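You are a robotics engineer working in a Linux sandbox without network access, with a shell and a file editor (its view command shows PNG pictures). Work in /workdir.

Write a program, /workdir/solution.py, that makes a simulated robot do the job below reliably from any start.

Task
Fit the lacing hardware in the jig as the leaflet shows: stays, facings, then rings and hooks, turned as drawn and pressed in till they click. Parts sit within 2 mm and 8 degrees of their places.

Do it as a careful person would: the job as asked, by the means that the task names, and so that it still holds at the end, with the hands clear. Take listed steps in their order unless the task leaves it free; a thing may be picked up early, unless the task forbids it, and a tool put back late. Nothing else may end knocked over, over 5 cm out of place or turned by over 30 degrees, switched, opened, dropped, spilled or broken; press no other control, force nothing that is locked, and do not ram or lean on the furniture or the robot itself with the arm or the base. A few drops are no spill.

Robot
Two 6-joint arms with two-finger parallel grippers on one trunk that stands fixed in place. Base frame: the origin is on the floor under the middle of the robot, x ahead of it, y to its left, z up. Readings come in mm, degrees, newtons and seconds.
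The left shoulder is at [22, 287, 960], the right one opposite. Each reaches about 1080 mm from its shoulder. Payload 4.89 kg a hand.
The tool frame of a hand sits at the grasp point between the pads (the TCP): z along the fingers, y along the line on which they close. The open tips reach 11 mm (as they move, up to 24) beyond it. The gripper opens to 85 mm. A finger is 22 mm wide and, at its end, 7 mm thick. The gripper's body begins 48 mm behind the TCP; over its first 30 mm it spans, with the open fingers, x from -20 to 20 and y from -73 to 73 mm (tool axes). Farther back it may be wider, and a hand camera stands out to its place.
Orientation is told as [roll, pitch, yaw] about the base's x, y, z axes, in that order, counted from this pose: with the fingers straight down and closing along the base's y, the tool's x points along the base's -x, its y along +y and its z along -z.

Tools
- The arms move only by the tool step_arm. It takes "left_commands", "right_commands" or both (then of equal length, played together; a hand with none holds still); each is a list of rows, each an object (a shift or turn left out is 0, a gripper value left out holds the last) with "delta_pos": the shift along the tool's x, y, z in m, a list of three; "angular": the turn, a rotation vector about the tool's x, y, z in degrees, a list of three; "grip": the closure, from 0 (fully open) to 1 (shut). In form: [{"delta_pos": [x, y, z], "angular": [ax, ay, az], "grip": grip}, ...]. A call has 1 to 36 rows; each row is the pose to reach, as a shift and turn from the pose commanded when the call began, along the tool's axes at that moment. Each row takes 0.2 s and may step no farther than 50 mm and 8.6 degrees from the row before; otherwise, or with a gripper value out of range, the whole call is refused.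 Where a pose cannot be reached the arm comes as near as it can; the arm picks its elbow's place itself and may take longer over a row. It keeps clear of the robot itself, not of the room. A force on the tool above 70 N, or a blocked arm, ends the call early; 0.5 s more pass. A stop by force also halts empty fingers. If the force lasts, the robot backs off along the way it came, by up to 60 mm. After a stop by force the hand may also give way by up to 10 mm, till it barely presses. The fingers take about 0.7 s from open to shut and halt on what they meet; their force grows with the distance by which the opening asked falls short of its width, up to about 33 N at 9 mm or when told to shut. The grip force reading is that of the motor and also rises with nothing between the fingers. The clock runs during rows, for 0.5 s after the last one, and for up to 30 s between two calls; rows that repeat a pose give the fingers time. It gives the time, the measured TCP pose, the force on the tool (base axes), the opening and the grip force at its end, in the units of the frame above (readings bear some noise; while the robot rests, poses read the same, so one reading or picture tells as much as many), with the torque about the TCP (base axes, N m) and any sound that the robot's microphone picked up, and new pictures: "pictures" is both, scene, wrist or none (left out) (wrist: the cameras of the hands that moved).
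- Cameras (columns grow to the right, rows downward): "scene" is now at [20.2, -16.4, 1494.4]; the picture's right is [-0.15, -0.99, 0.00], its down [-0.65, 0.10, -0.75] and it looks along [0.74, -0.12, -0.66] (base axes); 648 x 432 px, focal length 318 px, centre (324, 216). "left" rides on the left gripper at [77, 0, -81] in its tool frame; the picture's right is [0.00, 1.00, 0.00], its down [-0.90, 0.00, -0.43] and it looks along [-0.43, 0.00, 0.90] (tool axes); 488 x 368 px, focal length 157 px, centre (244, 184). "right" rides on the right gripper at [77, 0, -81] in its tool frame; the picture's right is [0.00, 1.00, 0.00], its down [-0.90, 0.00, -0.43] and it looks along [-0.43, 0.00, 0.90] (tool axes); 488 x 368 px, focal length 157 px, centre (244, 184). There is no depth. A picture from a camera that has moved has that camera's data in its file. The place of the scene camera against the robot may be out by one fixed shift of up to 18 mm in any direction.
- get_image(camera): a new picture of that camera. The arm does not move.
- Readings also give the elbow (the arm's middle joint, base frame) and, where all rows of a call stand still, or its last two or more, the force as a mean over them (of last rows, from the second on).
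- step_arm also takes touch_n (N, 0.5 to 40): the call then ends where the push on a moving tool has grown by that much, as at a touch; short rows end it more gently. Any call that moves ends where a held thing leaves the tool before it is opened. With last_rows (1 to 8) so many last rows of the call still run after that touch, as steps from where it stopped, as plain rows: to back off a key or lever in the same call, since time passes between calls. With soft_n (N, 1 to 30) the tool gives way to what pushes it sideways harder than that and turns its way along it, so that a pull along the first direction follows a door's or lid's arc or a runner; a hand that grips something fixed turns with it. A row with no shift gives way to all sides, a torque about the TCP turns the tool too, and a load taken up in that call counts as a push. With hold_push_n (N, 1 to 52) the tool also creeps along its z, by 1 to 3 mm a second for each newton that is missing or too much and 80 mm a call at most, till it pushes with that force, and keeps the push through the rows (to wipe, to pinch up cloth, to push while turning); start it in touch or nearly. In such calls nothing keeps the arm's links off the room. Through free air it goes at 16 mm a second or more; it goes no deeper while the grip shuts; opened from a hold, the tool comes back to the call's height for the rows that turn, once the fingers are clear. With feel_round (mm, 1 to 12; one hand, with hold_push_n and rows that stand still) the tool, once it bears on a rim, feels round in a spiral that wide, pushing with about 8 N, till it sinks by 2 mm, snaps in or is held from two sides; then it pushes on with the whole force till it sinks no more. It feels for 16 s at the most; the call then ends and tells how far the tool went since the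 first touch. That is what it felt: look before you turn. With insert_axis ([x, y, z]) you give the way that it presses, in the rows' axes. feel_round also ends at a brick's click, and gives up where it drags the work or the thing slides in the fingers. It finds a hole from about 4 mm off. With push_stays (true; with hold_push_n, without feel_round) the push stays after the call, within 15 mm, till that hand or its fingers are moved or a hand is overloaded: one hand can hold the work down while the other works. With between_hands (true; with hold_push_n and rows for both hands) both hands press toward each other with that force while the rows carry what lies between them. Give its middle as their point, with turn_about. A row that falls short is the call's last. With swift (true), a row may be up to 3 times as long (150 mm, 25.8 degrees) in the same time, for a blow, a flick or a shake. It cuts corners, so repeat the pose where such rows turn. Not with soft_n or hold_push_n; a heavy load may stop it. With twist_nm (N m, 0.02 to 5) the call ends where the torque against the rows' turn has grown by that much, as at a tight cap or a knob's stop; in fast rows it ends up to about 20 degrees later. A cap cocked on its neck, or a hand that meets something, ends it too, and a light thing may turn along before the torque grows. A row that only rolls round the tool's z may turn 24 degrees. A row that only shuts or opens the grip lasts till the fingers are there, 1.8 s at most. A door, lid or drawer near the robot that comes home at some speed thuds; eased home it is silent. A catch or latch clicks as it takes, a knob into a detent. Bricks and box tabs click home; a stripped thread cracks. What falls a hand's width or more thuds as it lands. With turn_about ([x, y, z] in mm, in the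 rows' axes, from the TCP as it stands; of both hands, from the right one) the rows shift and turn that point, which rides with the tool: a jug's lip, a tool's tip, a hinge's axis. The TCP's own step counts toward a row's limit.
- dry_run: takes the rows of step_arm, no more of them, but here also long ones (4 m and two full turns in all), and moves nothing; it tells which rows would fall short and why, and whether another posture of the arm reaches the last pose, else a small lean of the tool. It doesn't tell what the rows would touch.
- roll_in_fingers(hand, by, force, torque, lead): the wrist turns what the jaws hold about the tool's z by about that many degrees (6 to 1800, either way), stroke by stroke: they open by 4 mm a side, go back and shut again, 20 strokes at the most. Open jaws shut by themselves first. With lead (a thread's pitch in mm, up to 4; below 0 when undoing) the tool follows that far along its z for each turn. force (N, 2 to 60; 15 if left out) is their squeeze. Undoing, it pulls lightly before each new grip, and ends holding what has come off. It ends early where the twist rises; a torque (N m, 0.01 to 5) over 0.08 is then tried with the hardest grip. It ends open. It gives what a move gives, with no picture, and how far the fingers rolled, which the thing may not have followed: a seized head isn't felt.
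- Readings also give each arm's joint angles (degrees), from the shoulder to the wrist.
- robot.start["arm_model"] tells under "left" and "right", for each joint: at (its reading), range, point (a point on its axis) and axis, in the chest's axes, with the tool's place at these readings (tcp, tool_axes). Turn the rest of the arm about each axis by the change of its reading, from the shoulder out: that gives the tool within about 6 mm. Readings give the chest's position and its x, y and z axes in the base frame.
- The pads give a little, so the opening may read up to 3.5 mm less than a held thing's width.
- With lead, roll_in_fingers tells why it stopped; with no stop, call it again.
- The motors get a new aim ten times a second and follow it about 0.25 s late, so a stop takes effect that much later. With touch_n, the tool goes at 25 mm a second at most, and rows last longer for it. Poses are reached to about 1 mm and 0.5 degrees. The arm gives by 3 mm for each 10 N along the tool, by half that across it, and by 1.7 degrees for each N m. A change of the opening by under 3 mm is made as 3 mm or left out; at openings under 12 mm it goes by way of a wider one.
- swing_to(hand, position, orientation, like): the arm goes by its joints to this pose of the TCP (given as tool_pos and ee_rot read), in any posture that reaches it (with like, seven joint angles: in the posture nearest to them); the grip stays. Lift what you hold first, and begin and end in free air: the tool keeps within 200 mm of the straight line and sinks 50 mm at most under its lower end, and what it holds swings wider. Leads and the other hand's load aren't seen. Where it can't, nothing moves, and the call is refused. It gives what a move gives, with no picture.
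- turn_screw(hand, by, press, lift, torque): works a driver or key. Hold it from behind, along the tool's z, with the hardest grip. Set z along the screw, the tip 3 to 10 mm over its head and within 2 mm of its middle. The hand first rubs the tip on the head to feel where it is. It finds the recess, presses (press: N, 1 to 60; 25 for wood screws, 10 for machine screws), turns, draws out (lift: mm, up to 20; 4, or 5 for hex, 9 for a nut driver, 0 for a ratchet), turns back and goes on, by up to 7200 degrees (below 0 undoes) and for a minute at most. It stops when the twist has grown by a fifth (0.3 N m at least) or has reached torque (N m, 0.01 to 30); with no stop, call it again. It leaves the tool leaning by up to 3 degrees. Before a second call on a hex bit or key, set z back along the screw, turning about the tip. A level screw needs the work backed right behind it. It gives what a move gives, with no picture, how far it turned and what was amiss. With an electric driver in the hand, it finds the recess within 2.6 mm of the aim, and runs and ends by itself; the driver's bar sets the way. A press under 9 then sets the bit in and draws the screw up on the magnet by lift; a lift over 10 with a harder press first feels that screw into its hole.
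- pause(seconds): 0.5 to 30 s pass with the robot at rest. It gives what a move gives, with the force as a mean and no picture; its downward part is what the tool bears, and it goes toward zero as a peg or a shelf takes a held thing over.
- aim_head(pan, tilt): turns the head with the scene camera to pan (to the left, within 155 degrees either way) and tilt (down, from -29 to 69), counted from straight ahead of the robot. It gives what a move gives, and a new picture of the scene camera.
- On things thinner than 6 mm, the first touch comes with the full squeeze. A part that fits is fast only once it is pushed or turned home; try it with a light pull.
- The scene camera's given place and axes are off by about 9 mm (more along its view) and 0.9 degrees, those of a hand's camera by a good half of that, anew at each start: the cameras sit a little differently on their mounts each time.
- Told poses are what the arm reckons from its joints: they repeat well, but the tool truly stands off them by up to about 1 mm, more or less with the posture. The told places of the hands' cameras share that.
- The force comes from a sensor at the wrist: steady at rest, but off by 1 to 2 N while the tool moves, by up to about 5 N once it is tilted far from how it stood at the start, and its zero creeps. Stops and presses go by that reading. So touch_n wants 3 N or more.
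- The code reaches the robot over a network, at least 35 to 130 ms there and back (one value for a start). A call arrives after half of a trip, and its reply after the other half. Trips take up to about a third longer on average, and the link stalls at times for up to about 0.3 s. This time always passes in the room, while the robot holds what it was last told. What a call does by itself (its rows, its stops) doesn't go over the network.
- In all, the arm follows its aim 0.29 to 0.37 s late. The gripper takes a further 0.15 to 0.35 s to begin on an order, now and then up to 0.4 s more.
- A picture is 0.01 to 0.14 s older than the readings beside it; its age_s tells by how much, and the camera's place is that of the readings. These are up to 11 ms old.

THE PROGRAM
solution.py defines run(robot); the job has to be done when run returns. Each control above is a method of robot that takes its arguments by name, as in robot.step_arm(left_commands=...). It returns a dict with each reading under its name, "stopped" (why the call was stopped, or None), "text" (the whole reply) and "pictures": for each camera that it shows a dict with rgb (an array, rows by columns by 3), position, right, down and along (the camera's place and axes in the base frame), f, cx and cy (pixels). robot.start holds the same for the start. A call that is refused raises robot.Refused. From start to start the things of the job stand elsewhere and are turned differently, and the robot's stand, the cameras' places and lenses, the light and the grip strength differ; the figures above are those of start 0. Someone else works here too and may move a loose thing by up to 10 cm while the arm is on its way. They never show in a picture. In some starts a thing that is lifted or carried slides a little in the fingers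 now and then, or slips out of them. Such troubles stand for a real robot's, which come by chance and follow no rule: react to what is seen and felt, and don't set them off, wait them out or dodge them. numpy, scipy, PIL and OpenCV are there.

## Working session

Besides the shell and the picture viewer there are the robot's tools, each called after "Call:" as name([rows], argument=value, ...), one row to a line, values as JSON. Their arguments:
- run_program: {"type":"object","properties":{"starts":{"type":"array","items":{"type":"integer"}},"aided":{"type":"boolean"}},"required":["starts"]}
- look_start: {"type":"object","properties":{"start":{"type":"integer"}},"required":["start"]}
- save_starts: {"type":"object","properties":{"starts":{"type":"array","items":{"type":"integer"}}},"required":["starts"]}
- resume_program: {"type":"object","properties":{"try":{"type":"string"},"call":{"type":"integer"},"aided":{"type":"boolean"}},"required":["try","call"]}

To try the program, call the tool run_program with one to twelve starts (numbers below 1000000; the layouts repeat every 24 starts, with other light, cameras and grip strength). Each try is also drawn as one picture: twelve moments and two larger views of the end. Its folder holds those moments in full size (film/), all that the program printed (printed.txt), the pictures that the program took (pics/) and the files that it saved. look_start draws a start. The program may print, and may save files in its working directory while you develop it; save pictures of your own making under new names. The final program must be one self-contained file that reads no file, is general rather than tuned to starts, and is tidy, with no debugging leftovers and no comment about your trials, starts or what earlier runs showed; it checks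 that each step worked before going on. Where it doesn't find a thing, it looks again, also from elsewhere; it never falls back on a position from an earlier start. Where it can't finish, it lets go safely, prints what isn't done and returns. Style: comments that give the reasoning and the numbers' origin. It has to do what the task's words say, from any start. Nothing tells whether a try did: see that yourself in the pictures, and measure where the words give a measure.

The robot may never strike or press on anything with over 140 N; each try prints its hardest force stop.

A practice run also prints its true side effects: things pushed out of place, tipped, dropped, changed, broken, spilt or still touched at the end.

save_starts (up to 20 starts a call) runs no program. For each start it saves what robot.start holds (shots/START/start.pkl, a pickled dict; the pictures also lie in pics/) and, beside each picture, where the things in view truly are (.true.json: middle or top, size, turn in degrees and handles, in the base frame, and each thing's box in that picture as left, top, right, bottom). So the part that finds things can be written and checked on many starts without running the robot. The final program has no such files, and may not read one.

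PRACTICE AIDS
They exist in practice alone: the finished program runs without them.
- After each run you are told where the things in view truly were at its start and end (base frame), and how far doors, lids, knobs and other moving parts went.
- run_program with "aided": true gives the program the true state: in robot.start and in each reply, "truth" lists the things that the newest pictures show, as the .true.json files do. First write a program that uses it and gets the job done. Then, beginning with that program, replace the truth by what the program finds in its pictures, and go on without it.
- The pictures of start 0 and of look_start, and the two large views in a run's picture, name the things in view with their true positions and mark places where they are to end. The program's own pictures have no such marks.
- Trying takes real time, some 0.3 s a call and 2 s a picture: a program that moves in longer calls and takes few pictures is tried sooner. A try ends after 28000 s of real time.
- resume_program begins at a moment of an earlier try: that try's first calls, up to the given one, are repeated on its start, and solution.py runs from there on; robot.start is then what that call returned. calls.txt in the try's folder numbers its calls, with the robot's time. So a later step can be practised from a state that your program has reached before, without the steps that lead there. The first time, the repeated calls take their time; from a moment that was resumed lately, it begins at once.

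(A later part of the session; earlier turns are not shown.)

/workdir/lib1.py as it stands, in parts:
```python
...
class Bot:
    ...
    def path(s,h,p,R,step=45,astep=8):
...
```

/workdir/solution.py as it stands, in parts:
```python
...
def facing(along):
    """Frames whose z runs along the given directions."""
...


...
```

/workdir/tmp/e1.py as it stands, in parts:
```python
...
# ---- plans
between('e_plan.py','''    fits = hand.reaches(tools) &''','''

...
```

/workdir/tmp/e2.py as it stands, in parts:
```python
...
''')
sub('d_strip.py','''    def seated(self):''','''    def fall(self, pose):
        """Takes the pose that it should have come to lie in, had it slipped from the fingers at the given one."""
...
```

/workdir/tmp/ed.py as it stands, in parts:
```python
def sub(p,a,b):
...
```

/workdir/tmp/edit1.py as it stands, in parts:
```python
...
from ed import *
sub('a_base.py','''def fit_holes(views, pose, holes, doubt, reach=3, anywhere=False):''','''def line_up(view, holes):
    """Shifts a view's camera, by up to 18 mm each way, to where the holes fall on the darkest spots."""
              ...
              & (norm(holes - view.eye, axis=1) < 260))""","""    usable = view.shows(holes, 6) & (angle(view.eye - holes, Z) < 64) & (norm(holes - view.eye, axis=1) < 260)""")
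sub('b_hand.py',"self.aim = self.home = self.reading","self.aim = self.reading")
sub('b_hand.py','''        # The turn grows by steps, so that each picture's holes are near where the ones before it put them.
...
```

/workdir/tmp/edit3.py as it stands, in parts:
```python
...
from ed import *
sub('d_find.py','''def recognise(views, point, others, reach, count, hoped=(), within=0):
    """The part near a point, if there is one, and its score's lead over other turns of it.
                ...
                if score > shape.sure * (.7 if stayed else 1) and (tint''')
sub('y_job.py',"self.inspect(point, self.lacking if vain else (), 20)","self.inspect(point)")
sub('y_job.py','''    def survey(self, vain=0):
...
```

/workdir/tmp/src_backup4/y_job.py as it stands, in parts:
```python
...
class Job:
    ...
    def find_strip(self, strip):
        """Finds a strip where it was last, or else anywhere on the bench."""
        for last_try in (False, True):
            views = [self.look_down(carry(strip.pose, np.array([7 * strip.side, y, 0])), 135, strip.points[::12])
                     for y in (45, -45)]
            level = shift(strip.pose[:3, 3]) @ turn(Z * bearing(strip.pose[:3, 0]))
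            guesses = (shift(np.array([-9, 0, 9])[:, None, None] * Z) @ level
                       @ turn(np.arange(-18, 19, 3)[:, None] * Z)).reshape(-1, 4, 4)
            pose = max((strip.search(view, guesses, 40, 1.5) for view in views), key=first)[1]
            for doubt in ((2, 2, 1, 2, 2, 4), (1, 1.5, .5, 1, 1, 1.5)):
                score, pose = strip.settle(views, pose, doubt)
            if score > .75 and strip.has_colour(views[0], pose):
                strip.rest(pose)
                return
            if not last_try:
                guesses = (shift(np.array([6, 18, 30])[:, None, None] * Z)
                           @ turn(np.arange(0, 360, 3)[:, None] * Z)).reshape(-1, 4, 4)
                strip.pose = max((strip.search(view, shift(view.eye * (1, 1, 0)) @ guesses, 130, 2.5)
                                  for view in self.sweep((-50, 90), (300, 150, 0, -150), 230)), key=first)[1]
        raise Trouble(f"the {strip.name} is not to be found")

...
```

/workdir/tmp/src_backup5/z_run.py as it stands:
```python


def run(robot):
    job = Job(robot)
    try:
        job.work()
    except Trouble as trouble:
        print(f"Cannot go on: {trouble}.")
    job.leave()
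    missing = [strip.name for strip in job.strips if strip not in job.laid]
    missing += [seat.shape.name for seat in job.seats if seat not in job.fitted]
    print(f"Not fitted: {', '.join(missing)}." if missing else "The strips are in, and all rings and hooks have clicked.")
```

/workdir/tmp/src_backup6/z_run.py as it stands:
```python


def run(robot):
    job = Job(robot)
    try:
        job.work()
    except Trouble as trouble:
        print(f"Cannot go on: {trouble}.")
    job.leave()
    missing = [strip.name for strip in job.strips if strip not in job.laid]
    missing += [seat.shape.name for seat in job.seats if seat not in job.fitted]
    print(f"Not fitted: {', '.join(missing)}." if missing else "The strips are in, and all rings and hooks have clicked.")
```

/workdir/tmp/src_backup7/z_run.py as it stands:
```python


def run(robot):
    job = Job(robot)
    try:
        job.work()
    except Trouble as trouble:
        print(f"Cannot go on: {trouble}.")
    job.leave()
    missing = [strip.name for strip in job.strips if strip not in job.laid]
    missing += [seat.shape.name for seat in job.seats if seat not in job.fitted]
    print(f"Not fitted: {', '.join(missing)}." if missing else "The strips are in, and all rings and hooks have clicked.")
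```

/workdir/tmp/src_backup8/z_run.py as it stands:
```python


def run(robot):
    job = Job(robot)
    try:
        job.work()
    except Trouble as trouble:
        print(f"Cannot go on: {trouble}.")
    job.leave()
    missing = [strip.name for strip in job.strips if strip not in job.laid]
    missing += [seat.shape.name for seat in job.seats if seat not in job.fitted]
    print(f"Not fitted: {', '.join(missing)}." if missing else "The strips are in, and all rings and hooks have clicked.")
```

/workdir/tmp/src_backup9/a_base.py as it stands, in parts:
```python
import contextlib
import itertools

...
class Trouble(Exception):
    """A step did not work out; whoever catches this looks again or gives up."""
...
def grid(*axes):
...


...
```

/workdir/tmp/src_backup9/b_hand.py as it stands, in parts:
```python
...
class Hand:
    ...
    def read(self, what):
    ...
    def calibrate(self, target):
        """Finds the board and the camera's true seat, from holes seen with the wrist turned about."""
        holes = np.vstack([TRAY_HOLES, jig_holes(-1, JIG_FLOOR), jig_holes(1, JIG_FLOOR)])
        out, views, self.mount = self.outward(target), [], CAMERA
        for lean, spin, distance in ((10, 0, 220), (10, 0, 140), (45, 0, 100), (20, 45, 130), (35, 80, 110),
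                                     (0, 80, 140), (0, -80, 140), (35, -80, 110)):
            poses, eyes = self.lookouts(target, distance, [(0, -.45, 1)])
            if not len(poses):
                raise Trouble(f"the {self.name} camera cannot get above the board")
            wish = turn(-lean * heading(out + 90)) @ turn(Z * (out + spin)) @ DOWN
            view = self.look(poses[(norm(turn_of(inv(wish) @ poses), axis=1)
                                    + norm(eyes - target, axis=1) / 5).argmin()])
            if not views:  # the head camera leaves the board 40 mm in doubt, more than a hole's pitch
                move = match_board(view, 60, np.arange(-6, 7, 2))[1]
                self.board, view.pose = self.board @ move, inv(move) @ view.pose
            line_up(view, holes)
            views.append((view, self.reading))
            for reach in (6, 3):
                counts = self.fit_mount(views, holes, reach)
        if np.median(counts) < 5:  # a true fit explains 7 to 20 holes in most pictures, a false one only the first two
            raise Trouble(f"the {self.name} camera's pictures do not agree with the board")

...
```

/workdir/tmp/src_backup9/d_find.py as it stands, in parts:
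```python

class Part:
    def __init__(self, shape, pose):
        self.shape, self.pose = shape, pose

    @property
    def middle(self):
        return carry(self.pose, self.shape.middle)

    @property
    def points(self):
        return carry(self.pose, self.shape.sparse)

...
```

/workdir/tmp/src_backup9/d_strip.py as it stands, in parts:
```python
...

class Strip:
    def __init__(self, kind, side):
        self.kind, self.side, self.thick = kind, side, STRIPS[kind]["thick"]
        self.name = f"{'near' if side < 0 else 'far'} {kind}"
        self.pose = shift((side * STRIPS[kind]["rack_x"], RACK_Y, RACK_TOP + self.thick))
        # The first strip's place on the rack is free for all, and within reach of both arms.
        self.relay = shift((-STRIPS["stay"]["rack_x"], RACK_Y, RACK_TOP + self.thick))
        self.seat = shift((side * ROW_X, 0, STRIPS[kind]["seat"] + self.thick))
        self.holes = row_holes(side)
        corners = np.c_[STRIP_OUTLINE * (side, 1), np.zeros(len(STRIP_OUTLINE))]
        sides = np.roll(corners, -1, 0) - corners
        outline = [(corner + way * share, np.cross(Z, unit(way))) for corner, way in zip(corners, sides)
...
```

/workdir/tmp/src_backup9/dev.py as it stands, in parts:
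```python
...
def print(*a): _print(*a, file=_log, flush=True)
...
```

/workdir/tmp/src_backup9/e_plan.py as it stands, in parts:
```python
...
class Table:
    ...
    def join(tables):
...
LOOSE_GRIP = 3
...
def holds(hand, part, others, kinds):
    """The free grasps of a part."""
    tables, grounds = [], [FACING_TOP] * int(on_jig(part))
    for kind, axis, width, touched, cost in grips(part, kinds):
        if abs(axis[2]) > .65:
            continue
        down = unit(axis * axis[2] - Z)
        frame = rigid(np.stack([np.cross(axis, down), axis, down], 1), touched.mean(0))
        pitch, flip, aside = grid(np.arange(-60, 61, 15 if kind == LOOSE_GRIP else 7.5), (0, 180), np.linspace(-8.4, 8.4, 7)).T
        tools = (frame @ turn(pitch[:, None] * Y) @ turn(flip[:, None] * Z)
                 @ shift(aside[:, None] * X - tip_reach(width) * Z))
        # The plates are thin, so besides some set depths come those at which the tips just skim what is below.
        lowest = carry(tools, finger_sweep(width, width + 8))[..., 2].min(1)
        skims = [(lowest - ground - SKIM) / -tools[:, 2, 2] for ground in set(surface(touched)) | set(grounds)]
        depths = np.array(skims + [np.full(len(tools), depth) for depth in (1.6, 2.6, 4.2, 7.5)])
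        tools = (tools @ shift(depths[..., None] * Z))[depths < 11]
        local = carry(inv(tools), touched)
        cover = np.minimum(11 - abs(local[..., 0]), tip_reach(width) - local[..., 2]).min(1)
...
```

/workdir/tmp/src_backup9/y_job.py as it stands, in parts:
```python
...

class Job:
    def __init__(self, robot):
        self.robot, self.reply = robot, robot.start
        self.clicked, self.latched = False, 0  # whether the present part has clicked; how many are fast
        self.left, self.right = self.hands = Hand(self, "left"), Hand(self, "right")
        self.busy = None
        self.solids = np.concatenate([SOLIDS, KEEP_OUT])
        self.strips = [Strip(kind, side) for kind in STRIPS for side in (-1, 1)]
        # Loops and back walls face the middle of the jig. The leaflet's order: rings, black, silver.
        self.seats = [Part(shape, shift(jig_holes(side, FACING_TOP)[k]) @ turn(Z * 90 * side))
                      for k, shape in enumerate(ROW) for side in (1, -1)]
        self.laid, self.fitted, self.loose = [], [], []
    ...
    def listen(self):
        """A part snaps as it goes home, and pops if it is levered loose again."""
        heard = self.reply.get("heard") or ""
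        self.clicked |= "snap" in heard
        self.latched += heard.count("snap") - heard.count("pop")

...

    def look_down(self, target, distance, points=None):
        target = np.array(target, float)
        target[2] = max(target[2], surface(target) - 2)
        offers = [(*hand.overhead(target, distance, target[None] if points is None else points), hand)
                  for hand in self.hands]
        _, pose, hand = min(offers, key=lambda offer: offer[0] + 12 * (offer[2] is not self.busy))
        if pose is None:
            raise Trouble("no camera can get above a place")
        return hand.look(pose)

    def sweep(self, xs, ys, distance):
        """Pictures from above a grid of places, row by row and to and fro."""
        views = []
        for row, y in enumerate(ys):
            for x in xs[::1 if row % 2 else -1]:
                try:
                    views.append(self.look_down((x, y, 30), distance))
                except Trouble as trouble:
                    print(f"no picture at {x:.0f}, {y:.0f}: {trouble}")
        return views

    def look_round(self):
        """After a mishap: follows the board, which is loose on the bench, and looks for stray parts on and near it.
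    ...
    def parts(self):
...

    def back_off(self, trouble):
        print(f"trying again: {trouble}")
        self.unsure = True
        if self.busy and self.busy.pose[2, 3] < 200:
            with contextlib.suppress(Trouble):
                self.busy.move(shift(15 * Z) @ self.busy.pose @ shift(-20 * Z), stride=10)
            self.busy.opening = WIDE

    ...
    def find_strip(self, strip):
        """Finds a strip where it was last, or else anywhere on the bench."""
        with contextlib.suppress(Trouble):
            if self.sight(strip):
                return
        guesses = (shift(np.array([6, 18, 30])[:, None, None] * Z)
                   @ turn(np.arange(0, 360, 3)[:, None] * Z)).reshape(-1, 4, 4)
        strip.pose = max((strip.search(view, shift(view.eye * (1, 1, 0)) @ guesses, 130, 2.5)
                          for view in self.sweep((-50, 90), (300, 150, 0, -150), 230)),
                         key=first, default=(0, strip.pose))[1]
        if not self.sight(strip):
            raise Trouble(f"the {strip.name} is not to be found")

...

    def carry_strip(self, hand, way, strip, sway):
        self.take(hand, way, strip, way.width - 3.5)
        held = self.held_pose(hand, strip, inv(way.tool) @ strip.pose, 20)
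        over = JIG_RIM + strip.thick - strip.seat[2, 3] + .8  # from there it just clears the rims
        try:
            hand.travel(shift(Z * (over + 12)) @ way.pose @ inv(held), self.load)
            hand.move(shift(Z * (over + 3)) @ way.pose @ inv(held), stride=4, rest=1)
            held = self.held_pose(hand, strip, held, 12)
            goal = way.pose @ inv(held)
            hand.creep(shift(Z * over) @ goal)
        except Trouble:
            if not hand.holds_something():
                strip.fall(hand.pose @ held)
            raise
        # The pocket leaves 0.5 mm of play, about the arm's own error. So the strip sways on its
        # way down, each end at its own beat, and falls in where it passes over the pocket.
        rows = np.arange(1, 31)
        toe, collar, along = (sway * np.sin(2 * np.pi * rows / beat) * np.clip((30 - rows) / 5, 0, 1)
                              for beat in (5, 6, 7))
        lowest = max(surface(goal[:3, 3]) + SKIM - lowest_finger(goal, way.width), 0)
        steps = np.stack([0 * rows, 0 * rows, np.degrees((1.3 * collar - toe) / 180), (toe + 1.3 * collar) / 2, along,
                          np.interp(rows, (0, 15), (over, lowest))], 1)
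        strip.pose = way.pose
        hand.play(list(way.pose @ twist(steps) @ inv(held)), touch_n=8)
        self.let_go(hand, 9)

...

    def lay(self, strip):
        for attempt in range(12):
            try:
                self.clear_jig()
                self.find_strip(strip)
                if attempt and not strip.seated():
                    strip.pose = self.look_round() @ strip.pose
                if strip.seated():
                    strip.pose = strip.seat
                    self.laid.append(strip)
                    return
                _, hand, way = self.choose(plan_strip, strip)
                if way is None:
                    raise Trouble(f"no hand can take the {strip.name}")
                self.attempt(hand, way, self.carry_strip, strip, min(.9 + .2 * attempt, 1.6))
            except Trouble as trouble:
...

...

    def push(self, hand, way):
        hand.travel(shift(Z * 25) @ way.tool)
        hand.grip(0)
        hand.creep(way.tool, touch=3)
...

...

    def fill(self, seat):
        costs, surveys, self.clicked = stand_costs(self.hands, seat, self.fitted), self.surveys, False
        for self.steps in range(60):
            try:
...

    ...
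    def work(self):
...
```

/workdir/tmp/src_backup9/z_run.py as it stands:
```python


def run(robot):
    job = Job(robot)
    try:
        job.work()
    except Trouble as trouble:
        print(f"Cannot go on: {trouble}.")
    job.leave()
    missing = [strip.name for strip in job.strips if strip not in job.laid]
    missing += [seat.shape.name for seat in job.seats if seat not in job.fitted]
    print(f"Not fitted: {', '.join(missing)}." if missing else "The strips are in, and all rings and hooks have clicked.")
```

View /workdir/runs/034_start75/film.png

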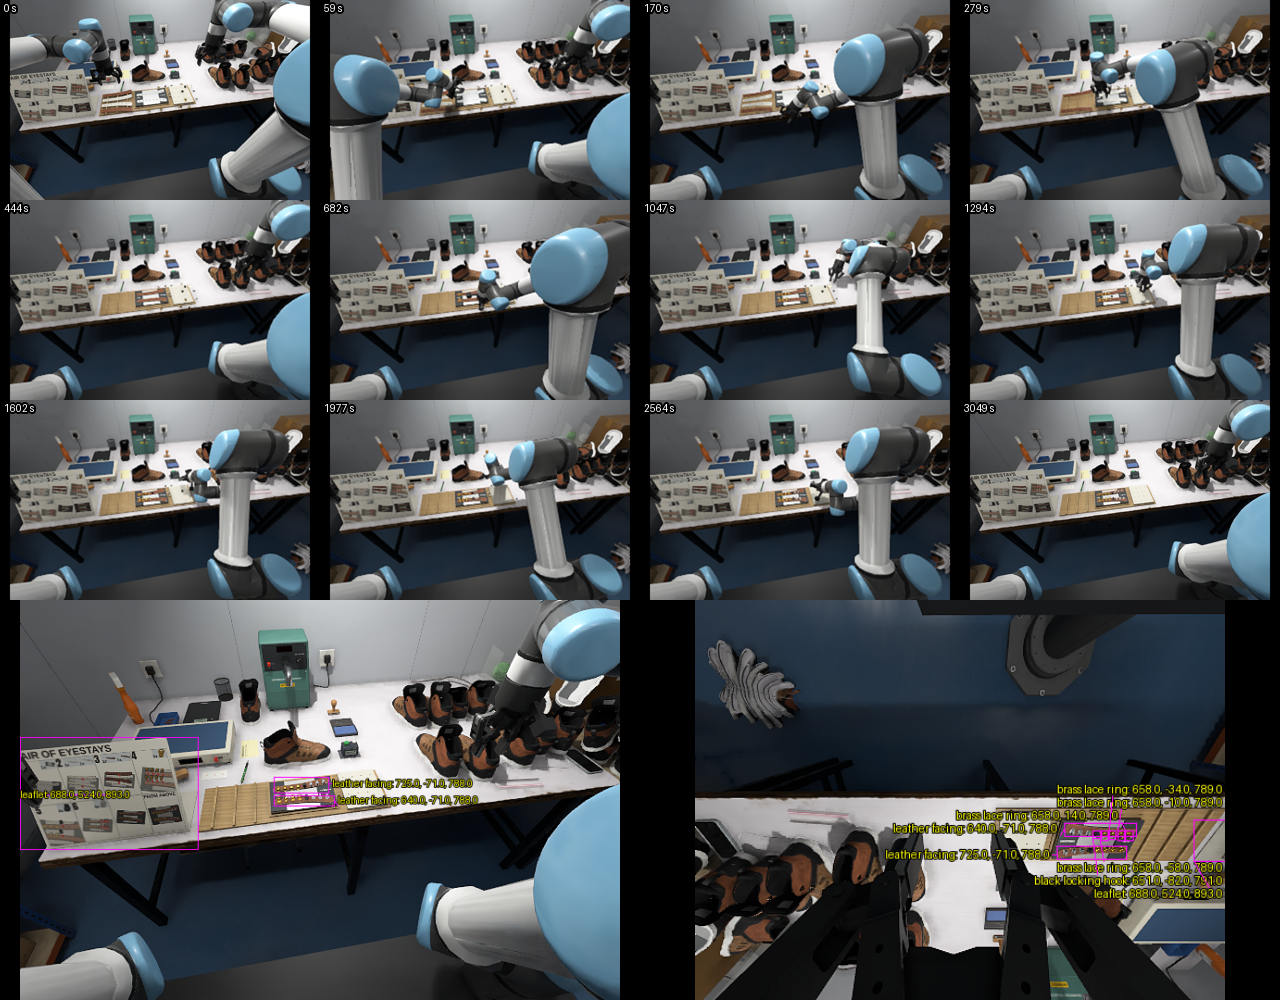

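```bash
cd /workdir && grep -n -E "pop|SEAT|FAULTS|PRESSED" runs/034_start55/log.txt | cut -c1-220; echo; awk '/FAULTS 15/,0' runs/034_start55/log.txt | cut -c1-220
```

```text
33:[380 v62 c111] SEAT 0 ring
40:[428 v64 c127] SEAT 1 ring
47:[469 v66 c142] SEAT 2 ring
54:[516 v68 c156] SEAT 3 ring
62:[564 v70 c173] SEAT 4 ring
69:[608 v72 c188] SEAT 5 ring
86:[712 v78 c227] SEAT 6 ring
98:[787 v82 c254] SEAT 7 ring
113:[908 v89 c293]   press (22,)  [-35.4  12.   54. ] F [-3.0, -2.3, 20.0] w 11.8  {'heard': 'pop'}
114:[908 v89 c293]   let go [-35.4  12.   54. ] F [-3.0, -2.3, 20.0] w 11.8  {'heard': 'pop'}
115:[912 v89 c296] SEAT 8 black hook
132:[1031 v95 c336] SEAT 9 black hook
149:[1150 v101 c375] SEAT 10 silver hook
166:[1258 v107 c415] SEAT 11 silver hook
183:[1401 v113 c457] SEAT 12 silver hook
200:[1525 v119 c496] SEAT 13 silver hook
217:[1677 v128 c540] SEAT 14 silver hook
230:[1784 v134 c573] PRESSED 5 False
237:[1826 v136 c588] SEAT 15 silver hook
254:[1981 v149 c636] FAULTS 15 []
255:[1981 v149 c636] SEAT 15 ring
259:[2008 v151 c644] PRESSED 30 False
263:[2031 v153 c652] PRESSED 30 False
267:[2055 v155 c660] PRESSED 30 False
268:[2055 v155 c660] SEAT 15 ring
272:[2086 v158 c669] PRESSED 30 False
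276:[2109 v160 c677] PRESSED 30 False
280:[2132 v162 c685] PRESSED 30 False
281:[2132 v162 c685] SEAT 15 ring
285:[2155 v164 c693] PRESSED 30 False
289:[2177 v166 c701] PRESSED 30 False
293:[2200 v168 c709] PRESSED 30 False
294:[2200 v168 c709] SEAT 15 ring
298:[2222 v170 c717] PRESSED 30 False
302:[2250 v173 c726] PRESSED 30 False
306:[2272 v175 c734] PRESSED 30 False
307:[2272 v175 c734] SEAT 15 ring
311:[2295 v177 c742] PRESSED 30 False
315:[2317 v179 c750] PRESSED 30 False
319:[2340 v181 c758] PRESSED 30 False
320:[2340 v181 c758] SEAT 15 ring
324:[2367 v184 c767] PRESSED 30 False
328:[2395 v187 c776] PRESSED 30 False
332:[2417 v189 c784] PRESSED 30 False
333:[2417 v189 c784] SEAT 15 ring
337:[2440 v191 c792] PRESSED 30 False
341:[2463 v193 c800] PRESSED 30 False
345:[2485 v195 c808] PRESSED 30 False
346:[2485 v195 c808] SEAT 15 ring
349:[2508 v197 c816] PRESSED 30 True
350:[2523 v203 c822] FAULTS 16 []

[1981 v149 c636] FAULTS 15 []
[1981 v149 c636] SEAT 15 ring
[1993 v151 c638] inspect [24.9 84.  28.2] -> rin [25.7 84.4 29.4] yaw 89 t1 (2, np.float64(1.67)) [('bra', array([24.8, 85.7, 29.1]), 90.0, 0)]
[2006 v151 c642]   press (30,)  [36.7 84.2 57.6] F [-6.9, -4.5, 31.5] w 0.0  
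MISS right [35.5 83.1 66.4] [36.2 84.  82.9] [-0.  -0.1 -0.2] [757.6 103.4  90.  -64.6] [25.3, 60.1, 0.0, 45.2, 105.3, 90.1, -64.4]
[2008 v151 c644] PRESSED 30 False
[2016 v153 c646] inspect [25.7 84.4 29.4] -> rin [25.3 84.7 29.2] yaw 90 t3 (2, np.float64(1.28)) [('bra', array([24.8, 85.7, 29.1]), 90.0, 0)]
[2028 v153 c650]   press (30,)  [36.7 84.5 57.7] F [-5.1, -1.6, 29.1] w 0.0  
MISS right [35.9 83.4 66.9] [36.2 84.  82.9] [ 0.2 -0.3  0.1] [757.6 103.4  90.  -64.6] [25.3, 60.3, 0.0, 44.7, 104.7, 90.2, -64.6]
[2031 v153 c652] PRESSED 30 False
[2038 v155 c654] inspect [25.3 84.7 29.2] -> rin [24.9 84.2 29.4] yaw 92 t2 (2, np.float64(1.78)) [('bra', array([24.8, 84.7, 29.1]), 90.0, 0)]
[2052 v155 c658]   press (30,)  [36.8 84.1 57.8] F [-5.6, -3.6, 29.7] w 0.0  
MISS right [35.4 83.6 66.3] [36.2 84.  82.9] [ 0.2 -0.   0. ] [757.6 103.4  90.  115.4] [25.3, 60.0, 0.0, 45.5, 105.7, 90.1, 115.4]
[2055 v155 c660] PRESSED 30 False
[2055 v155 c660] SEAT 15 ring
[2070 v158 c663] inspect [-24.9  84.   28.2] -> rin [-24.3  83.4  29.1] yaw -91 t8 (3, np.float64(1.45)) [('bra', array([-24.2,  84.6,  29.1]), -90.0, 0)]
[2083 v158 c667]   press (30,)  [-35.7  84.4  57.7] F [-4.1, -2.6, 30.6] w 0.0  
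MISS right [-36.5  83.7  67.2] [-36.2  84.   82.9] [-0.  -0.2 -0.2] [699.  112.3  90.  -62.3] [27.6, 50.8, 0.0, 63.2, 113.9, 90.2, -62.1]
[2086 v158 c669] PRESSED 30 False
[2092 v160 c671] inspect [-24.3  83.4  29.1] -> rin [-24.7  83.7  28.8] yaw -91 t6 (2, np.float64(1.54)) [('bra', array([-24.2,  84.6,  29.1]), -90.0, 0)]
[2106 v160 c675]   press (30,)  [-35.3  84.3  57.6] F [-6.1, -3.9, 29.6] w 0.0  
MISS right [-36.6  83.8  67.9] [-36.2  84.   82.9] [-0.  -0.2  0. ] [699.  112.3  90.  -62.3] [27.6, 50.7, 0.0, 63.2, 113.9, 90.2, -62.2]
[2109 v160 c677] PRESSED 30 False
[2115 v162 c679] inspect [-24.7  83.7  28.8] -> rin [-24.6  84.2  29.2] yaw -90 t8 (2, np.float64(1.18)) [('bra', array([-23.2,  84.6,  29.1]), -90.0, 0)]
[2129 v162 c683]   press (30,)  [-35.6  84.5  57.8] F [-6.8, -4.5, 29.2] w 0.0  
MISS right [-36.1  84.3  67.6] [-36.2  84.   82.9] [0.2 0.  0.1] [699.  112.3  90.  -62.3] [27.6, 50.9, 0.0, 62.9, 113.6, 89.9, -62.4]
[2132 v162 c685] PRESSED 30 False
[2132 v162 c685] SEAT 15 ring
[2139 v164 c687] inspect [24.9 60.  28.2] -> rin [25.4 60.  29.2] yaw 91 t4 (2, np.float64(1.71)) [('bra', array([24.8, 60.7, 29.1]), 90.0, 0)]
[2152 v164 c691]   press (30,)  [36.6 60.1 57.8] F [-6.4, -4.1, 29.1] w 0.0  
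MISS right [35.8 59.5 66.6] [36.2 60.  82.9] [-0.   0.   0.2] [744.3 105.7  90.  -66.1] [23.8, 57.7, 0.0, 49.9, 107.6, 90.0, -66.3]
[2155 v164 c693] PRESSED 30 False
[2162 v166 c695] inspect [25.4 60.  29.2] -> rin [25.5 60.3 29. ] yaw 90 t1 (2, np.float64(1.32)) [('bra', array([24.8, 60.7, 29.1]), 90.0, 0)]
[2174 v166 c699]   press (30,)  [36.7 60.5 57.7] F [-6.9, -3.8, 29.8] w 0.0  
MISS right [36.1 59.7 66.7] [36.2 60.  82.9] [-0.  -0.1 -0.1] [744.3 105.7  90.  -66.1] [23.8, 57.8, 0.0, 49.7, 107.4, 90.1, -66.0]
[2177 v166 c701] PRESSED 30 False
[2184 v168 c703] inspect [25.5 60.3 29. ] -> rin [25.5 60.  29.2] yaw 91 t3 (2, np.float64(1.33)) [('bra', array([24.8, 60.7, 29.1]), 90.0, 0)]
[2197 v168 c707]   press (30,)  [36.5 60.3 57.9] F [-6.9, -3.8, 29.6] w 0.0  
MISS right [36.6 60.2 66.4] [36.2 60.  82.9] [-0.   0.   0.2] [744.3 105.7  90.  -66.1] [23.8, 57.9, 0.0, 49.5, 107.4, 90.0, -66.2]
[2200 v168 c709] PRESSED 30 False
[2200 v168 c709] SEAT 15 ring
[2207 v170 c711] inspect [-24.9  60.   28.2] -> rin [-24.1  60.3  29. ] yaw -89 t6 (2, np.float64(1.63)) [('bra', array([-23.2,  60.6,  29. ]), -89.0, 0)]
[2220 v170 c715]   press (30,)  [-35.7  60.2  57.6] F [-6.9, -4.7, 29.8] w 0.0  
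MISS right [-36.4  60.1  68.6] [-36.2  60.   82.9] [-0.2 -0.3 -0.2] [684.7 114.1  90.  -63.9] [26.1, 48.8, 0.0, 66.8, 115.6, 90.4, -63.5]
[2222 v170 c717] PRESSED 30 False
[2233 v173 c720] inspect [-24.1  60.3  29. ] -> rin [-24.1  60.1  29.1] yaw -90 t1 (3, np.float64(1.25)) [('bra', array([-23.2,  60.6,  29. ]), -89.0, 0)]
[2247 v173 c724]   press (30,)  [-35.9  60.   57.6] F [-7.9, -4.5, 31.3] w 0.0  
MISS right [-36.6  59.9  67.4] [-36.2  60.   82.9] [ 0.3 -0.2 -0.1] [684.7 114.1  90.  -63.9] [26.0, 49.0, 0.0, 66.6, 115.2, 90.1, -63.7]
[2250 v173 c726] PRESSED 30 False
[2257 v175 c728] inspect [-24.1  60.1  29.1] -> rin [-23.7  60.5  29.3] yaw -90 t1 (2, np.float64(1.65)) [('bra', array([-23.2,  61.6,  29. ]), -89.0, 0)]
[2269 v175 c732]   press (30,)  [-35.8  60.7  57.5] F [-6.9, -1.6, 30.1] w 0.0  
MISS right [-36.6  59.2  67.6] [-36.2  60.   82.9] [ 0.1 -0.2  0. ] [684.7 114.1  90.  -63.9] [26.0, 48.8, 0.0, 66.9, 115.5, 90.1, -63.9]
[2272 v175 c734] PRESSED 30 False
[2272 v175 c734] SEAT 15 ring
[2279 v177 c736] inspect [24.9 36.  28.2] -> rin [26.2 36.4 29. ] yaw 92 t4 (2, np.float64(1.66)) [('bra', array([25.8, 37.7, 29.1]), 91.0, 0)]
[2292 v177 c740]   press (30,)  [36.7 36.2 58. ] F [-6.7, -3.7, 28.6] w 0.0  
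MISS right [35.7 35.4 67.3] [36.2 36.  82.9] [-0.  -0.2 -0.1] [731.4 107.8  90.  -67.6] [22.3, 55.6, 0.0, 53.9, 109.4, 90.2, -67.5]
[2295 v177 c742] PRESSED 30 False
[2302 v179 c744] inspect [26.2 36.4 29. ] -> rin [25.7 36.4 29. ] yaw 90 t3 (2, np.float64(1.32)) [('bra', array([24.9, 36.7, 29.1]), 91.0, 0)]
[2314 v179 c748]   press (30,)  [36.8 36.1 57.8] F [-7.4, -3.1, 30.0] w 0.0  
MISS right [36.1 36.1 66.4] [36.2 36.  82.9] [0.1 0.1 0.1] [731.4 107.8  90.  -67.6] [22.3, 55.7, 0.0, 53.9, 109.5, 89.8, -67.8]
[2317 v179 c750] PRESSED 30 False
[2325 v181 c752] inspect [25.7 36.4 29. ] -> rin [25.6 36.6 29.1] yaw 90 t4 (2, np.float64(1.55)) [('bra', array([24.8, 37.7, 29.1]), 91.0, 0)]
[2337 v181 c756]   press (30,)  [36.7 35.9 57.8] F [-6.8, -3.9, 29.9] w 0.0  
MISS right [36.2 36.2 67.4] [36.2 36.  82.9] [-0.2  0.1  0. ] [731.4 107.8  90.  -67.6] [22.3, 55.5, 0.0, 54.1, 109.8, 90.0, -67.6]
[2340 v181 c758] PRESSED 30 False
[2340 v181 c758] SEAT 15 ring
[2351 v184 c761] inspect [-24.9  36.   28.2] -> rin [-23.5  36.5  29.1] yaw -89 t2 (3, np.float64(1.15)) [('bra', array([-23.2,  37.6,  29. ]), -90.0, 0)]
[2365 v184 c765]   press (30,)  [-35.7  36.6  57.8] F [-6.8, -3.7, 29.3] w 0.0  
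MISS right [-36.6  35.4  68.9] [-36.2  36.   82.9] [-0.  -0.1 -0.1] [670.9 115.7  90.  -65.5] [24.4, 46.9, 0.0, 70.4, 117.3, 90.1, -65.4]
[2367 v184 c767] PRESSED 30 False
[2379 v187 c770] inspect [-23.5  36.5  29.1] -> rin [-23.5  36.5  28.9] yaw -89 t1 (3, np.float64(1.22)) [('bra', array([-23.2,  37.6,  29. ]), -90.0, 0)]
[2392 v187 c774]   press (30,)  [-36.5  36.4  57.4] F [-7.2, -3.8, 30.9] w 0.0  
MISS right [-35.8  36.3  68.1] [-36.2  36.   82.9] [0.1 0.  0. ] [670.9 115.7  90.  -65.5] [24.4, 47.1, 0.0, 70.1, 117.1, 90.0, -65.5]
[2395 v187 c776] PRESSED 30 False
[2402 v189 c778] inspect [-23.5  36.5  28.9] -> rin [-23.3  36.4  28.9] yaw -91 t5 (2, np.float64(1.66)) [('bra', array([-23.2,  37.6,  29. ]), -90.0, 0)]
[2414 v189 c782]   press (30,)  [-36.   35.9  58. ] F [-7.7, -4.6, 30.6] w 0.0  
MISS right [-36.8  36.   67.7] [-36.2  36.   82.9] [-0.   0.1  0. ] [670.9 115.7  90.  -65.5] [24.4, 46.9, 0.0, 70.5, 117.5, 89.9, -65.5]
[2417 v189 c784] PRESSED 30 False
[2417 v189 c784] SEAT 15 ring
[2424 v191 c786] inspect [24.9 12.  28.2] -> rin [25.9 12.5 29.1] yaw 90 t3 (2, np.float64(1.28)) [('bra', array([24.9, 13.7, 29.1]), 90.0, 0)]
[2438 v191 c790]   press (30,)  [36.5 12.2 58.1] F [-8.0, -3.8, 30.1] w 0.0  
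MISS right [36.1 11.8 67.2] [36.2 12.  82.9] [-0.   0.   0.1] [719.1 109.6  90.  -69.2] [20.7, 53.8, 0.0, 57.5, 111.2, 90.0, -69.3]
[2440 v191 c792] PRESSED 30 False
[2447 v193 c794] inspect [25.9 12.5 29.1] -> rin [26.2 13.1 29.1] yaw 90 t2 (2, np.float64(1.57)) [('bra', array([25.9, 13.7, 29.1]), 90.0, 0)]
[2460 v193 c798]   press (30,)  [37.  11.7 57.8] F [-8.0, -3.8, 30.4] w 0.0  
MISS right [36.  11.8 67.6] [36.2 12.  82.9] [ 0.2  0.1 -0.1] [719.1 109.6  90.  -69.2] [20.7, 53.7, 0.0, 57.5, 111.1, 89.9, -69.1]
[2463 v193 c800] PRESSED 30 False
[2470 v195 c802] inspect [26.2 13.1 29.1] -> rin [26.1 13.  29. ] yaw 89 t1 (2, np.float64(1.56)) [('bra', array([25.9, 13.7, 29.1]), 90.0, 0)]
[2483 v195 c806]   press (30,)  [36.8 12.1 58.1] F [-7.7, -3.0, 30.2] w 0.0  
MISS right [35.6 11.8 67.3] [36.2 12.  82.9] [ 0.2 -0.2 -0.1] [719.1 109.6  90.  -69.2] [20.8, 53.8, 0.0, 57.4, 110.9, 90.2, -69.0]
[2485 v195 c808] PRESSED 30 False
[2485 v195 c808] SEAT 15 ring
[2493 v197 c810] inspect [-24.9  12.   28.2] -> rin [-23.9  12.6  30.3] yaw -90 t5 (2, np.float64(1.21)) [('bra', array([-23.1,  13.6,  30. ]), -90.0, 0)]
[2505 v197 c814]   press (30,)  [-35.7  12.6  57.4] F [-7.2, -0.8, 30.2] w 0.0  {'heard': 'snap'}
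[2508 v197 c816] PRESSED 30 True
[2523 v203 c822] FAULTS 16 []
END fitted 16 laid 4 sim 2531 real 3974 cpu 329 mem 277
```

```bash
cd /workdir && grep -l pop runs/03[0-4]_*/log.txt; grep -h -o "heard[^}]*" runs/034_*/log.txt | sort | uniq -c
```

```text
runs/034_start55/log.txt
      2 heard': 'pop'
    312 heard': 'snap'
```

```bash
cd /workdir && sed -n 98,118p runs/034_start55/log.txt | cut -c1-260; sed -n 285,297p runs/034_start55/calls.txt | cut -c1-250; grep -c MISS runs/034_*/log.txt; grep -h "press (" runs/034_*/log.txt | sed -E 's/.*press (\([0-9]+,\)) ([0-9]*).* w [0-9.]+ *(.*)/\1 \2 \3/' | sort | uniq -c
```

```text
[787 v82 c254] SEAT 7 ring
[793 v84 c256] inspect [-119.4 -221.4    9.2] -> rin [-119.4 -222.     8.6] yaw 7 t179 (2, np.float64(2.04)) [('bra', array([-119.6, -221.6,    7.9]), 7.0, 180)]
[793 v84 c256] DO shift_part right pick 38 width 11.8 kind 0 cost 113.1 opening 19.8 pitch 60 lean 82.2 sink -16.1 aimed 0 hole 5
[820 v84 c263]   took 11.8 at [-0.  -0.3 -0.3] ask 7.8 N 13.1
[825 v84 c264]   hover rin [ -26.8 -201.3   39.6] yaw 60 t82 [('bra', array([ -27.7, -200.4,   39. ]), 61.0, 83)]
[827 v84 c265]   let go [  -8.1 -212.1   43.5] F [-0.3, 0.6, 1.3] w 11.8 the force on the tool ch 
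[843 v87 c270] inspect [ -27.  -201.    31.3] -> rin [ -18.8 -204.8   23.1] yaw 62 t36 (3, np.float64(1.47)) [('bra', array([ -18.7, -204.4,   23. ]), 63.0, 34)]
[843 v87 c270] DO shift_part right pick 27 width 11.8 kind 0 cost 28 opening 19.8 pitch 10 lean 0.2 sink 4.5 aimed 1 hole 5
[858 v87 c276]   took 11.8 at [-0.5  0.2  0.2] ask 7.8 N 12.5
[861 v87 c277]   hover rin [ -32.5 -197.8   36.4] yaw 60 t1 [('bra', array([ -32.7, -197.4,   37. ]), 61.0, 1)]
[864 v87 c278]   let go [ -18.6 -205.4   45.2] F [0.0, 0.5, 1.6] w 11.8 the force on the tool ch 
[873 v89 c282] inspect [ -32.3 -198.    22.7] -> rin [ -31.9 -198.3   18.2] yaw 58 t0 HOLE (2, np.float64(1.26)) [('bra', array([ -31.7, -197.4,   18. ]), 60.0, 0)]
[873 v89 c282] DO fit_part right pick 0 width 11.8 kind 0 cost 27.8 opening 19.8 lean 0
[889 v89 c288]   took 12.6 at [0.2 0.  0.2] ask 8.6 N 10.7
[902 v89 c290]   hover rin [-24.3  11.7  44.4] yaw -90 t0 [('bra', array([-23.1,  12.6,  45. ]), -92.0, 1)]
[908 v89 c293]   press (22,)  [-35.4  12.   54. ] F [-3.0, -2.3, 20.0] w 11.8  {'heard': 'pop'}
[908 v89 c293]   let go [-35.4  12.   54. ] F [-3.0, -2.3, 20.0] w 11.8  {'heard': 'pop'}
[912 v89 c296] SEAT 8 black hook
[918 v91 c298] inspect [-97.5 -10.5  14.7] -> bla [-96.8 -11.   14.8] yaw 79 t101 (2, np.float64(1.95)) [('bla', array([-97. , -10.5,  15. ]), 77.0, 102)]
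[918 v91 c298] DO shift_part right pick 0 width 16.8 kind 0 cost 113.1 opening 21.3 pitch -15 lean 86.1 sink -5 aimed 0 hole 5
[936 v91 c304]   took 16.6 at [ 0.1 -0.3  0.1] ask 12.6 N 12.2
285 884.5 s step_arm
286 886.0 s step_arm
287 887.5 s step_arm
288 888.8 s step_arm
289 896.9 s step_arm
290 901.8 s step_arm
291 905.3 s step_arm
292 906.6 s step_arm
293 908.1 s step_arm
294 909.8 s step_arm
295 911.3 s step_arm
296 912.2 s step_arm
297 915.4 s step_arm
runs/034_start48/log.txt:1
runs/034_start55/log.txt:22
runs/034_start73/log.txt:0
runs/034_start74/log.txt:0
runs/034_start75/log.txt:0
runs/034_start77/log.txt:0
runs/034_start78/log.txt:3
runs/034_start80/log.txt:0
runs/034_start81/log.txt:4
runs/034_start82/log.txt:0
      7 (22,)  
      1 (22,)  {'heard': 'pop'}
    142 (22,)  {'heard': 'snap'}
      1 (26,) 4 it sank and bears again, {'first touch': [-0.7, 0.8, -1.4], 'heard': 'snap'}
      1 (26,) 4 it sank and bears again, {'first touch': [-0.9, -1.8, -1.8], 'heard': 'snap'}
      1 (26,) 4 it sank and bears again, {'first touch': [-1.1, -1.4, -1.2], 'heard': 'snap'}
      1 (26,) 4 it sank and bears again, {'first touch': [0.0, 1.7, -1.4], 'heard': 'snap'}
      1 (26,) 4 it sank and bears again, {'first touch': [0.7, 0.8, -8.6], 'heard': 'snap'}
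      1 (26,) 4 it sank and bears again, {'first touch': [1.1, -1.2, -2.6], 'heard': 'snap'}
      1 (26,) 4 it sank and bears again, {'first touch': [1.8, -0.3, -8.5], 'heard': 'snap'}
      1 (26,) 4 it sank and bears again, {'first touch': [1.9, 0.3, -8.6], 'heard': 'snap'}
      1 (26,) 4 it sank and bears again, {'first touch': [2.5, -0.6, -8.8], 'heard': 'snap'}
      1 (26,) 4 it sank and bears again, {'first touch': [2.8, 1.9, -8.2]}
      1 (26,) 4 it sank and bears again, {'first touch': [3.0, -0.2, -9.0], 'heard': 'snap'}
      1 (26,) 4 {'first touch': [-1.2, 1.2, -0.9]}
     21 (30,)  
      8 (30,)  {'heard': 'snap'}
     11 (5,)  
```

```bash
cd /workdir && ls runs/034_start75/pics | wc -l && ls runs/034_start75/pics | tail -6 && ls runs/034_start75/film && cat tmp/ed.py && cat tmp/b5.py && cat src/[a-y]_*.py src/z_run.py > tmp/final.py && awk 'length>120{print FILENAME": "FNR": "length}' tmp/final.py && python3 - <<'E'
import ast,re,collections
s=open('/workdir/tmp/final.py').read(); t=ast.parse(s)
defs=[]
for n in ast.walk(t):
    if isinstance(n,(ast.FunctionDef,ast.ClassDef)): defs.append(n.name)
for n in t.body:
    if isinstance(n,ast.Assign):
        for x in ast.walk(n.targets[0]):
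            if isinstance(x,ast.Name): defs.append(x.id)
    if isinstance(n,(ast.Import,ast.ImportFrom)):
        defs+= [a.asname or a.name for a in n.names]
uses=collections.Counter()
for n in ast.walk(t):
    if isinstance(n,ast.Name) and isinstance(n.ctx,ast.Load): uses[n.id]+=1
    if isinstance(n,ast.Attribute) and isinstance(n.ctx,ast.Load): uses[n.attr]+=1
print('unused', [d for d in defs if not uses[d]])
st={n.attr for n in ast.walk(t) if isinstance(n,ast.Attribute) and isinstance(n.ctx,ast.Store)}
print('attrs', [a for a in st if not uses[a]])
for f in ast.walk(t):
    if isinstance(f,ast.FunctionDef):
        L={n.id for n in ast.walk(f) if isinstance(n,ast.Name) and isinstance(n.ctx,ast.Load)}
        S={n.id for n in ast.walk(f) if isinstance(n,ast.Name) and isinstance(n.ctx,ast.Store)}|{a.arg for a in f.args.args}
        u=S-L-{'_','self'}
        if u: print(f.name,u)
print('no doc', [f.name for f in ast.walk(t) if isinstance(f,(ast.FunctionDef,ast.ClassDef)) and not ast.get_docstring(f) and f.end_lineno-f.lineno>5])
E
```

```text
588
988_right.json
988_right.png
989_right.json
989_right.png
990_right.json
990_right.png
00_0s.png
01_59s.png
02_170s.png
03_279s.png
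04_444s.png
05_682s.png
06_1047s.png
07_1294s.png
08_1602s.png
09_1977s.png
10_2564s.png
11_3049s.png
def sub(p,a,b):
    p='/workdir/src/'+p; s=open(p).read(); assert s.count(a)==1,(p,s.count(a),a); open(p,'w').write(s.replace(a,b))
def between(p,a,z,b):
    p='/workdir/src/'+p; s=open(p).read(); assert s.count(a)==1,(p,s.count(a),a); i=s.index(a); j=s.index(z,i+1) if z else len(s); open(p,'w').write(s[:i]+b+s[j:])
from off import *
seats=[Part(shape, shift(jig_holes(side, FACING_TOP)[k]) @ turn(Z * 90 * side)) for k, shape in enumerate(ROW) for side in (1, -1)]
for run in sys.argv[1:]:
    V=[loadv(f) for f in sorted(glob.glob(f'runs/{run}/v[0-9]*.pkl'))[-6:]]
    off=[];yaw=[]
    for seat in seats:
        ch=best_views(V,seat.middle,3)
        patches=[close_up(v,seat.middle,[s for s in seats if s is not seat]) for v in ch]
        sc,pose=seat.shape.settle(patches, seat.pose, [1, .5], (0, 0, 4, .7, .7, 0))
        off.append((pose-seat.pose)[:2,3]); yaw.append(turn_of(inv(seat.pose)@pose)[2])
    off=np.array(off); d=(off[0::2]-off[1::2])/2
    print(run,'common',off.mean(0),'outward ring',d[:4].mean(0),'black',d[4],'silver',d[5:].mean(0),'yaw',np.round(yaw).astype(int))
tmp/final.py: 1183: 127
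tmp/final.py: 1969: 122
unused ['run', '__init__', '__init__', '__init__', '__init__', '__init__', '__init__', '__init__', '__getitem__', '__len__', '__init__']
attrs ['__dict__']
no doc ['Part', 'Strip', 'Job', 'run', '__init__', '__init__', '__init__', '__init__', '__init__', 'look_down', 'back_off', 'carry_strip', 'lay', 'push', 'fill', 'work']
```

```bash
cd /workdir && python3 - <<'E'
import sys; sys.path.insert(0,'/workdir/tmp')
from ed import *
sub('a_base.py','import contextlib\n','''"""Fits the lacing hardware in the jig: two stays, two facings, then eight rings and eight hooks.

The head camera finds the work board roughly. From the board's holes each hand camera then finds it exactly,
and its own seat on the hand too. The strips are found by their outlines, taken by their long edges and
lowered into their pockets. Rings and hooks may lie any way up: each is found by matching a model of it to
close pictures, grasped anew till it stands in a hole of the tray, and from there carried to the jig, turned
as drawn and pressed till it clicks. Each step is planned from a fresh look, so a mishap only costs more steps.
"""
import contextlib
''')
sub('b_hand.py','''        if np.median(counts) < 5:  # a true fit explains 7 to 20 holes in most pictures, a false one only the first two
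''','''        if np.median(counts) < 5:  # most pictures show 7 to 20 holes; a false fit explains only one or two pictures
''')
sub('e_plan.py','''        pitch, flip, aside = grid(np.arange(-60, 61, 15 if kind == LOOSE_GRIP else 7.5), (0, 180), np.linspace(-8.4, 8.4, 7)).T
''','''        pitches = np.arange(-60, 61, 15 if kind == LOOSE_GRIP else 7.5)
        pitch, flip, aside = grid(pitches, (0, 180), np.linspace(-8.4, 8.4, 7)).T
''')
sub('y_job.py','''        self.clicked |= "snap" in heard
''','''        self.clicked = "pop" not in heard and (self.clicked or "snap" in heard)
''')
sub('y_job.py','''                    print(f"no picture at {x:.0f}, {y:.0f}: {trouble}")
''','''                    print(f"no picture at {x:.0f}, {y:.0f}: {trouble}")
        if not views:
            raise Trouble("the cameras cannot get above the bench")
''')
sub('y_job.py','''                          for view in self.sweep((-50, 90), (300, 150, 0, -150), 230)),
                         key=first, default=(0, strip.pose))[1]
''','''                          for view in self.sweep((-50, 90), (300, 150, 0, -150), 230)), key=first)[1]
''')
sub('y_job.py','''class Job:
    def __init__''','''class Job:
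    """What is known of the bench, and the steps of the work."""

    def __init__''')
sub('y_job.py','''    def look_down(self, target, distance, points=None):
''','''    def look_down(self, target, distance, points=None):
        """A picture from above a place, by the hand that gets the best one."""
''')
sub('y_job.py','''    def back_off(self, trouble):
''','''    def back_off(self, trouble):
        """After a failed step: draws the hand back if it is down among the parts."""
''')
sub('y_job.py','''    def carry_strip(self, hand, way, strip, sway):
''','''    def carry_strip(self, hand, way, strip, sway):
        """Takes a strip, sees how it lies in the fingers, and lowers it to its place with a sway (mm)."""
''')
sub('y_job.py','''    def lay(self, strip):
''','''    def lay(self, strip):
        """Moves a strip till it is seen to lie flat in its pocket."""
''')
sub('y_job.py','''    def push(self, hand, way):
''','''    def push(self, hand, way):
        """Shoves a part aside with the shut fingers."""
''')
sub('y_job.py','''    def fill(self, seat):
''','''    def fill(self, seat):
        """Looks, plans and makes one step at a time, till a part has clicked into the seat."""
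''')
sub('d_find.py','''class Part:
''','''class Part:
    """A ring or a hook at a pose on the board; or a seat, where one is to go."""

''')
sub('d_strip.py','''class Strip:
''','''class Strip:
    """A stay or a facing. The search for it begins at its place on the board's rack."""

''')
sub('z_run.py','''    print(f"Not fitted: {', '.join(missing)}." if missing else "The strips are in, and all rings and hooks have clicked.")
''','''    if missing:
        print(f"Not fitted: {', '.join(missing)}.")
    elif job.latched < len(job.seats):
        print("All parts are in their places, but not all were heard to click and stay.")
    else:
        print("The strips are in, and all rings and hooks have clicked.")
''')
E
cat src/z_run.py; cat src/[a-y]_*.py src/z_run.py > solution.py; awk 'length>120{print FILENAME": "FNR": "length}' solution.py; python3 -c "
import solution; print('ok')"; grep -n -i -E "start [0-9]|trial|earlier|run [0-9]|debug|truth|open\(" solution.py; wc solution.py
```

```text
def run(robot):
    job = Job(robot)
    try:
        job.work()
    except Trouble as trouble:
        print(f"Cannot go on: {trouble}.")
    job.leave()
    missing = [strip.name for strip in job.strips if strip not in job.laid]
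    missing += [seat.shape.name for seat in job.seats if seat not in job.fitted]
    if missing:
        print(f"Not fitted: {', '.join(missing)}.")
    elif job.latched < len(job.seats):
        print("All parts are in their places, but not all were heard to click and stay.")
    else:
        print("The strips are in, and all rings and hooks have clicked.")
ok
  1996  13552 103447 solution.py
```

```bash
cd /workdir && cp -r src tmp/src_backup10 && cp solution.py tmp/final_v1.py
```

```text
(no output)
```

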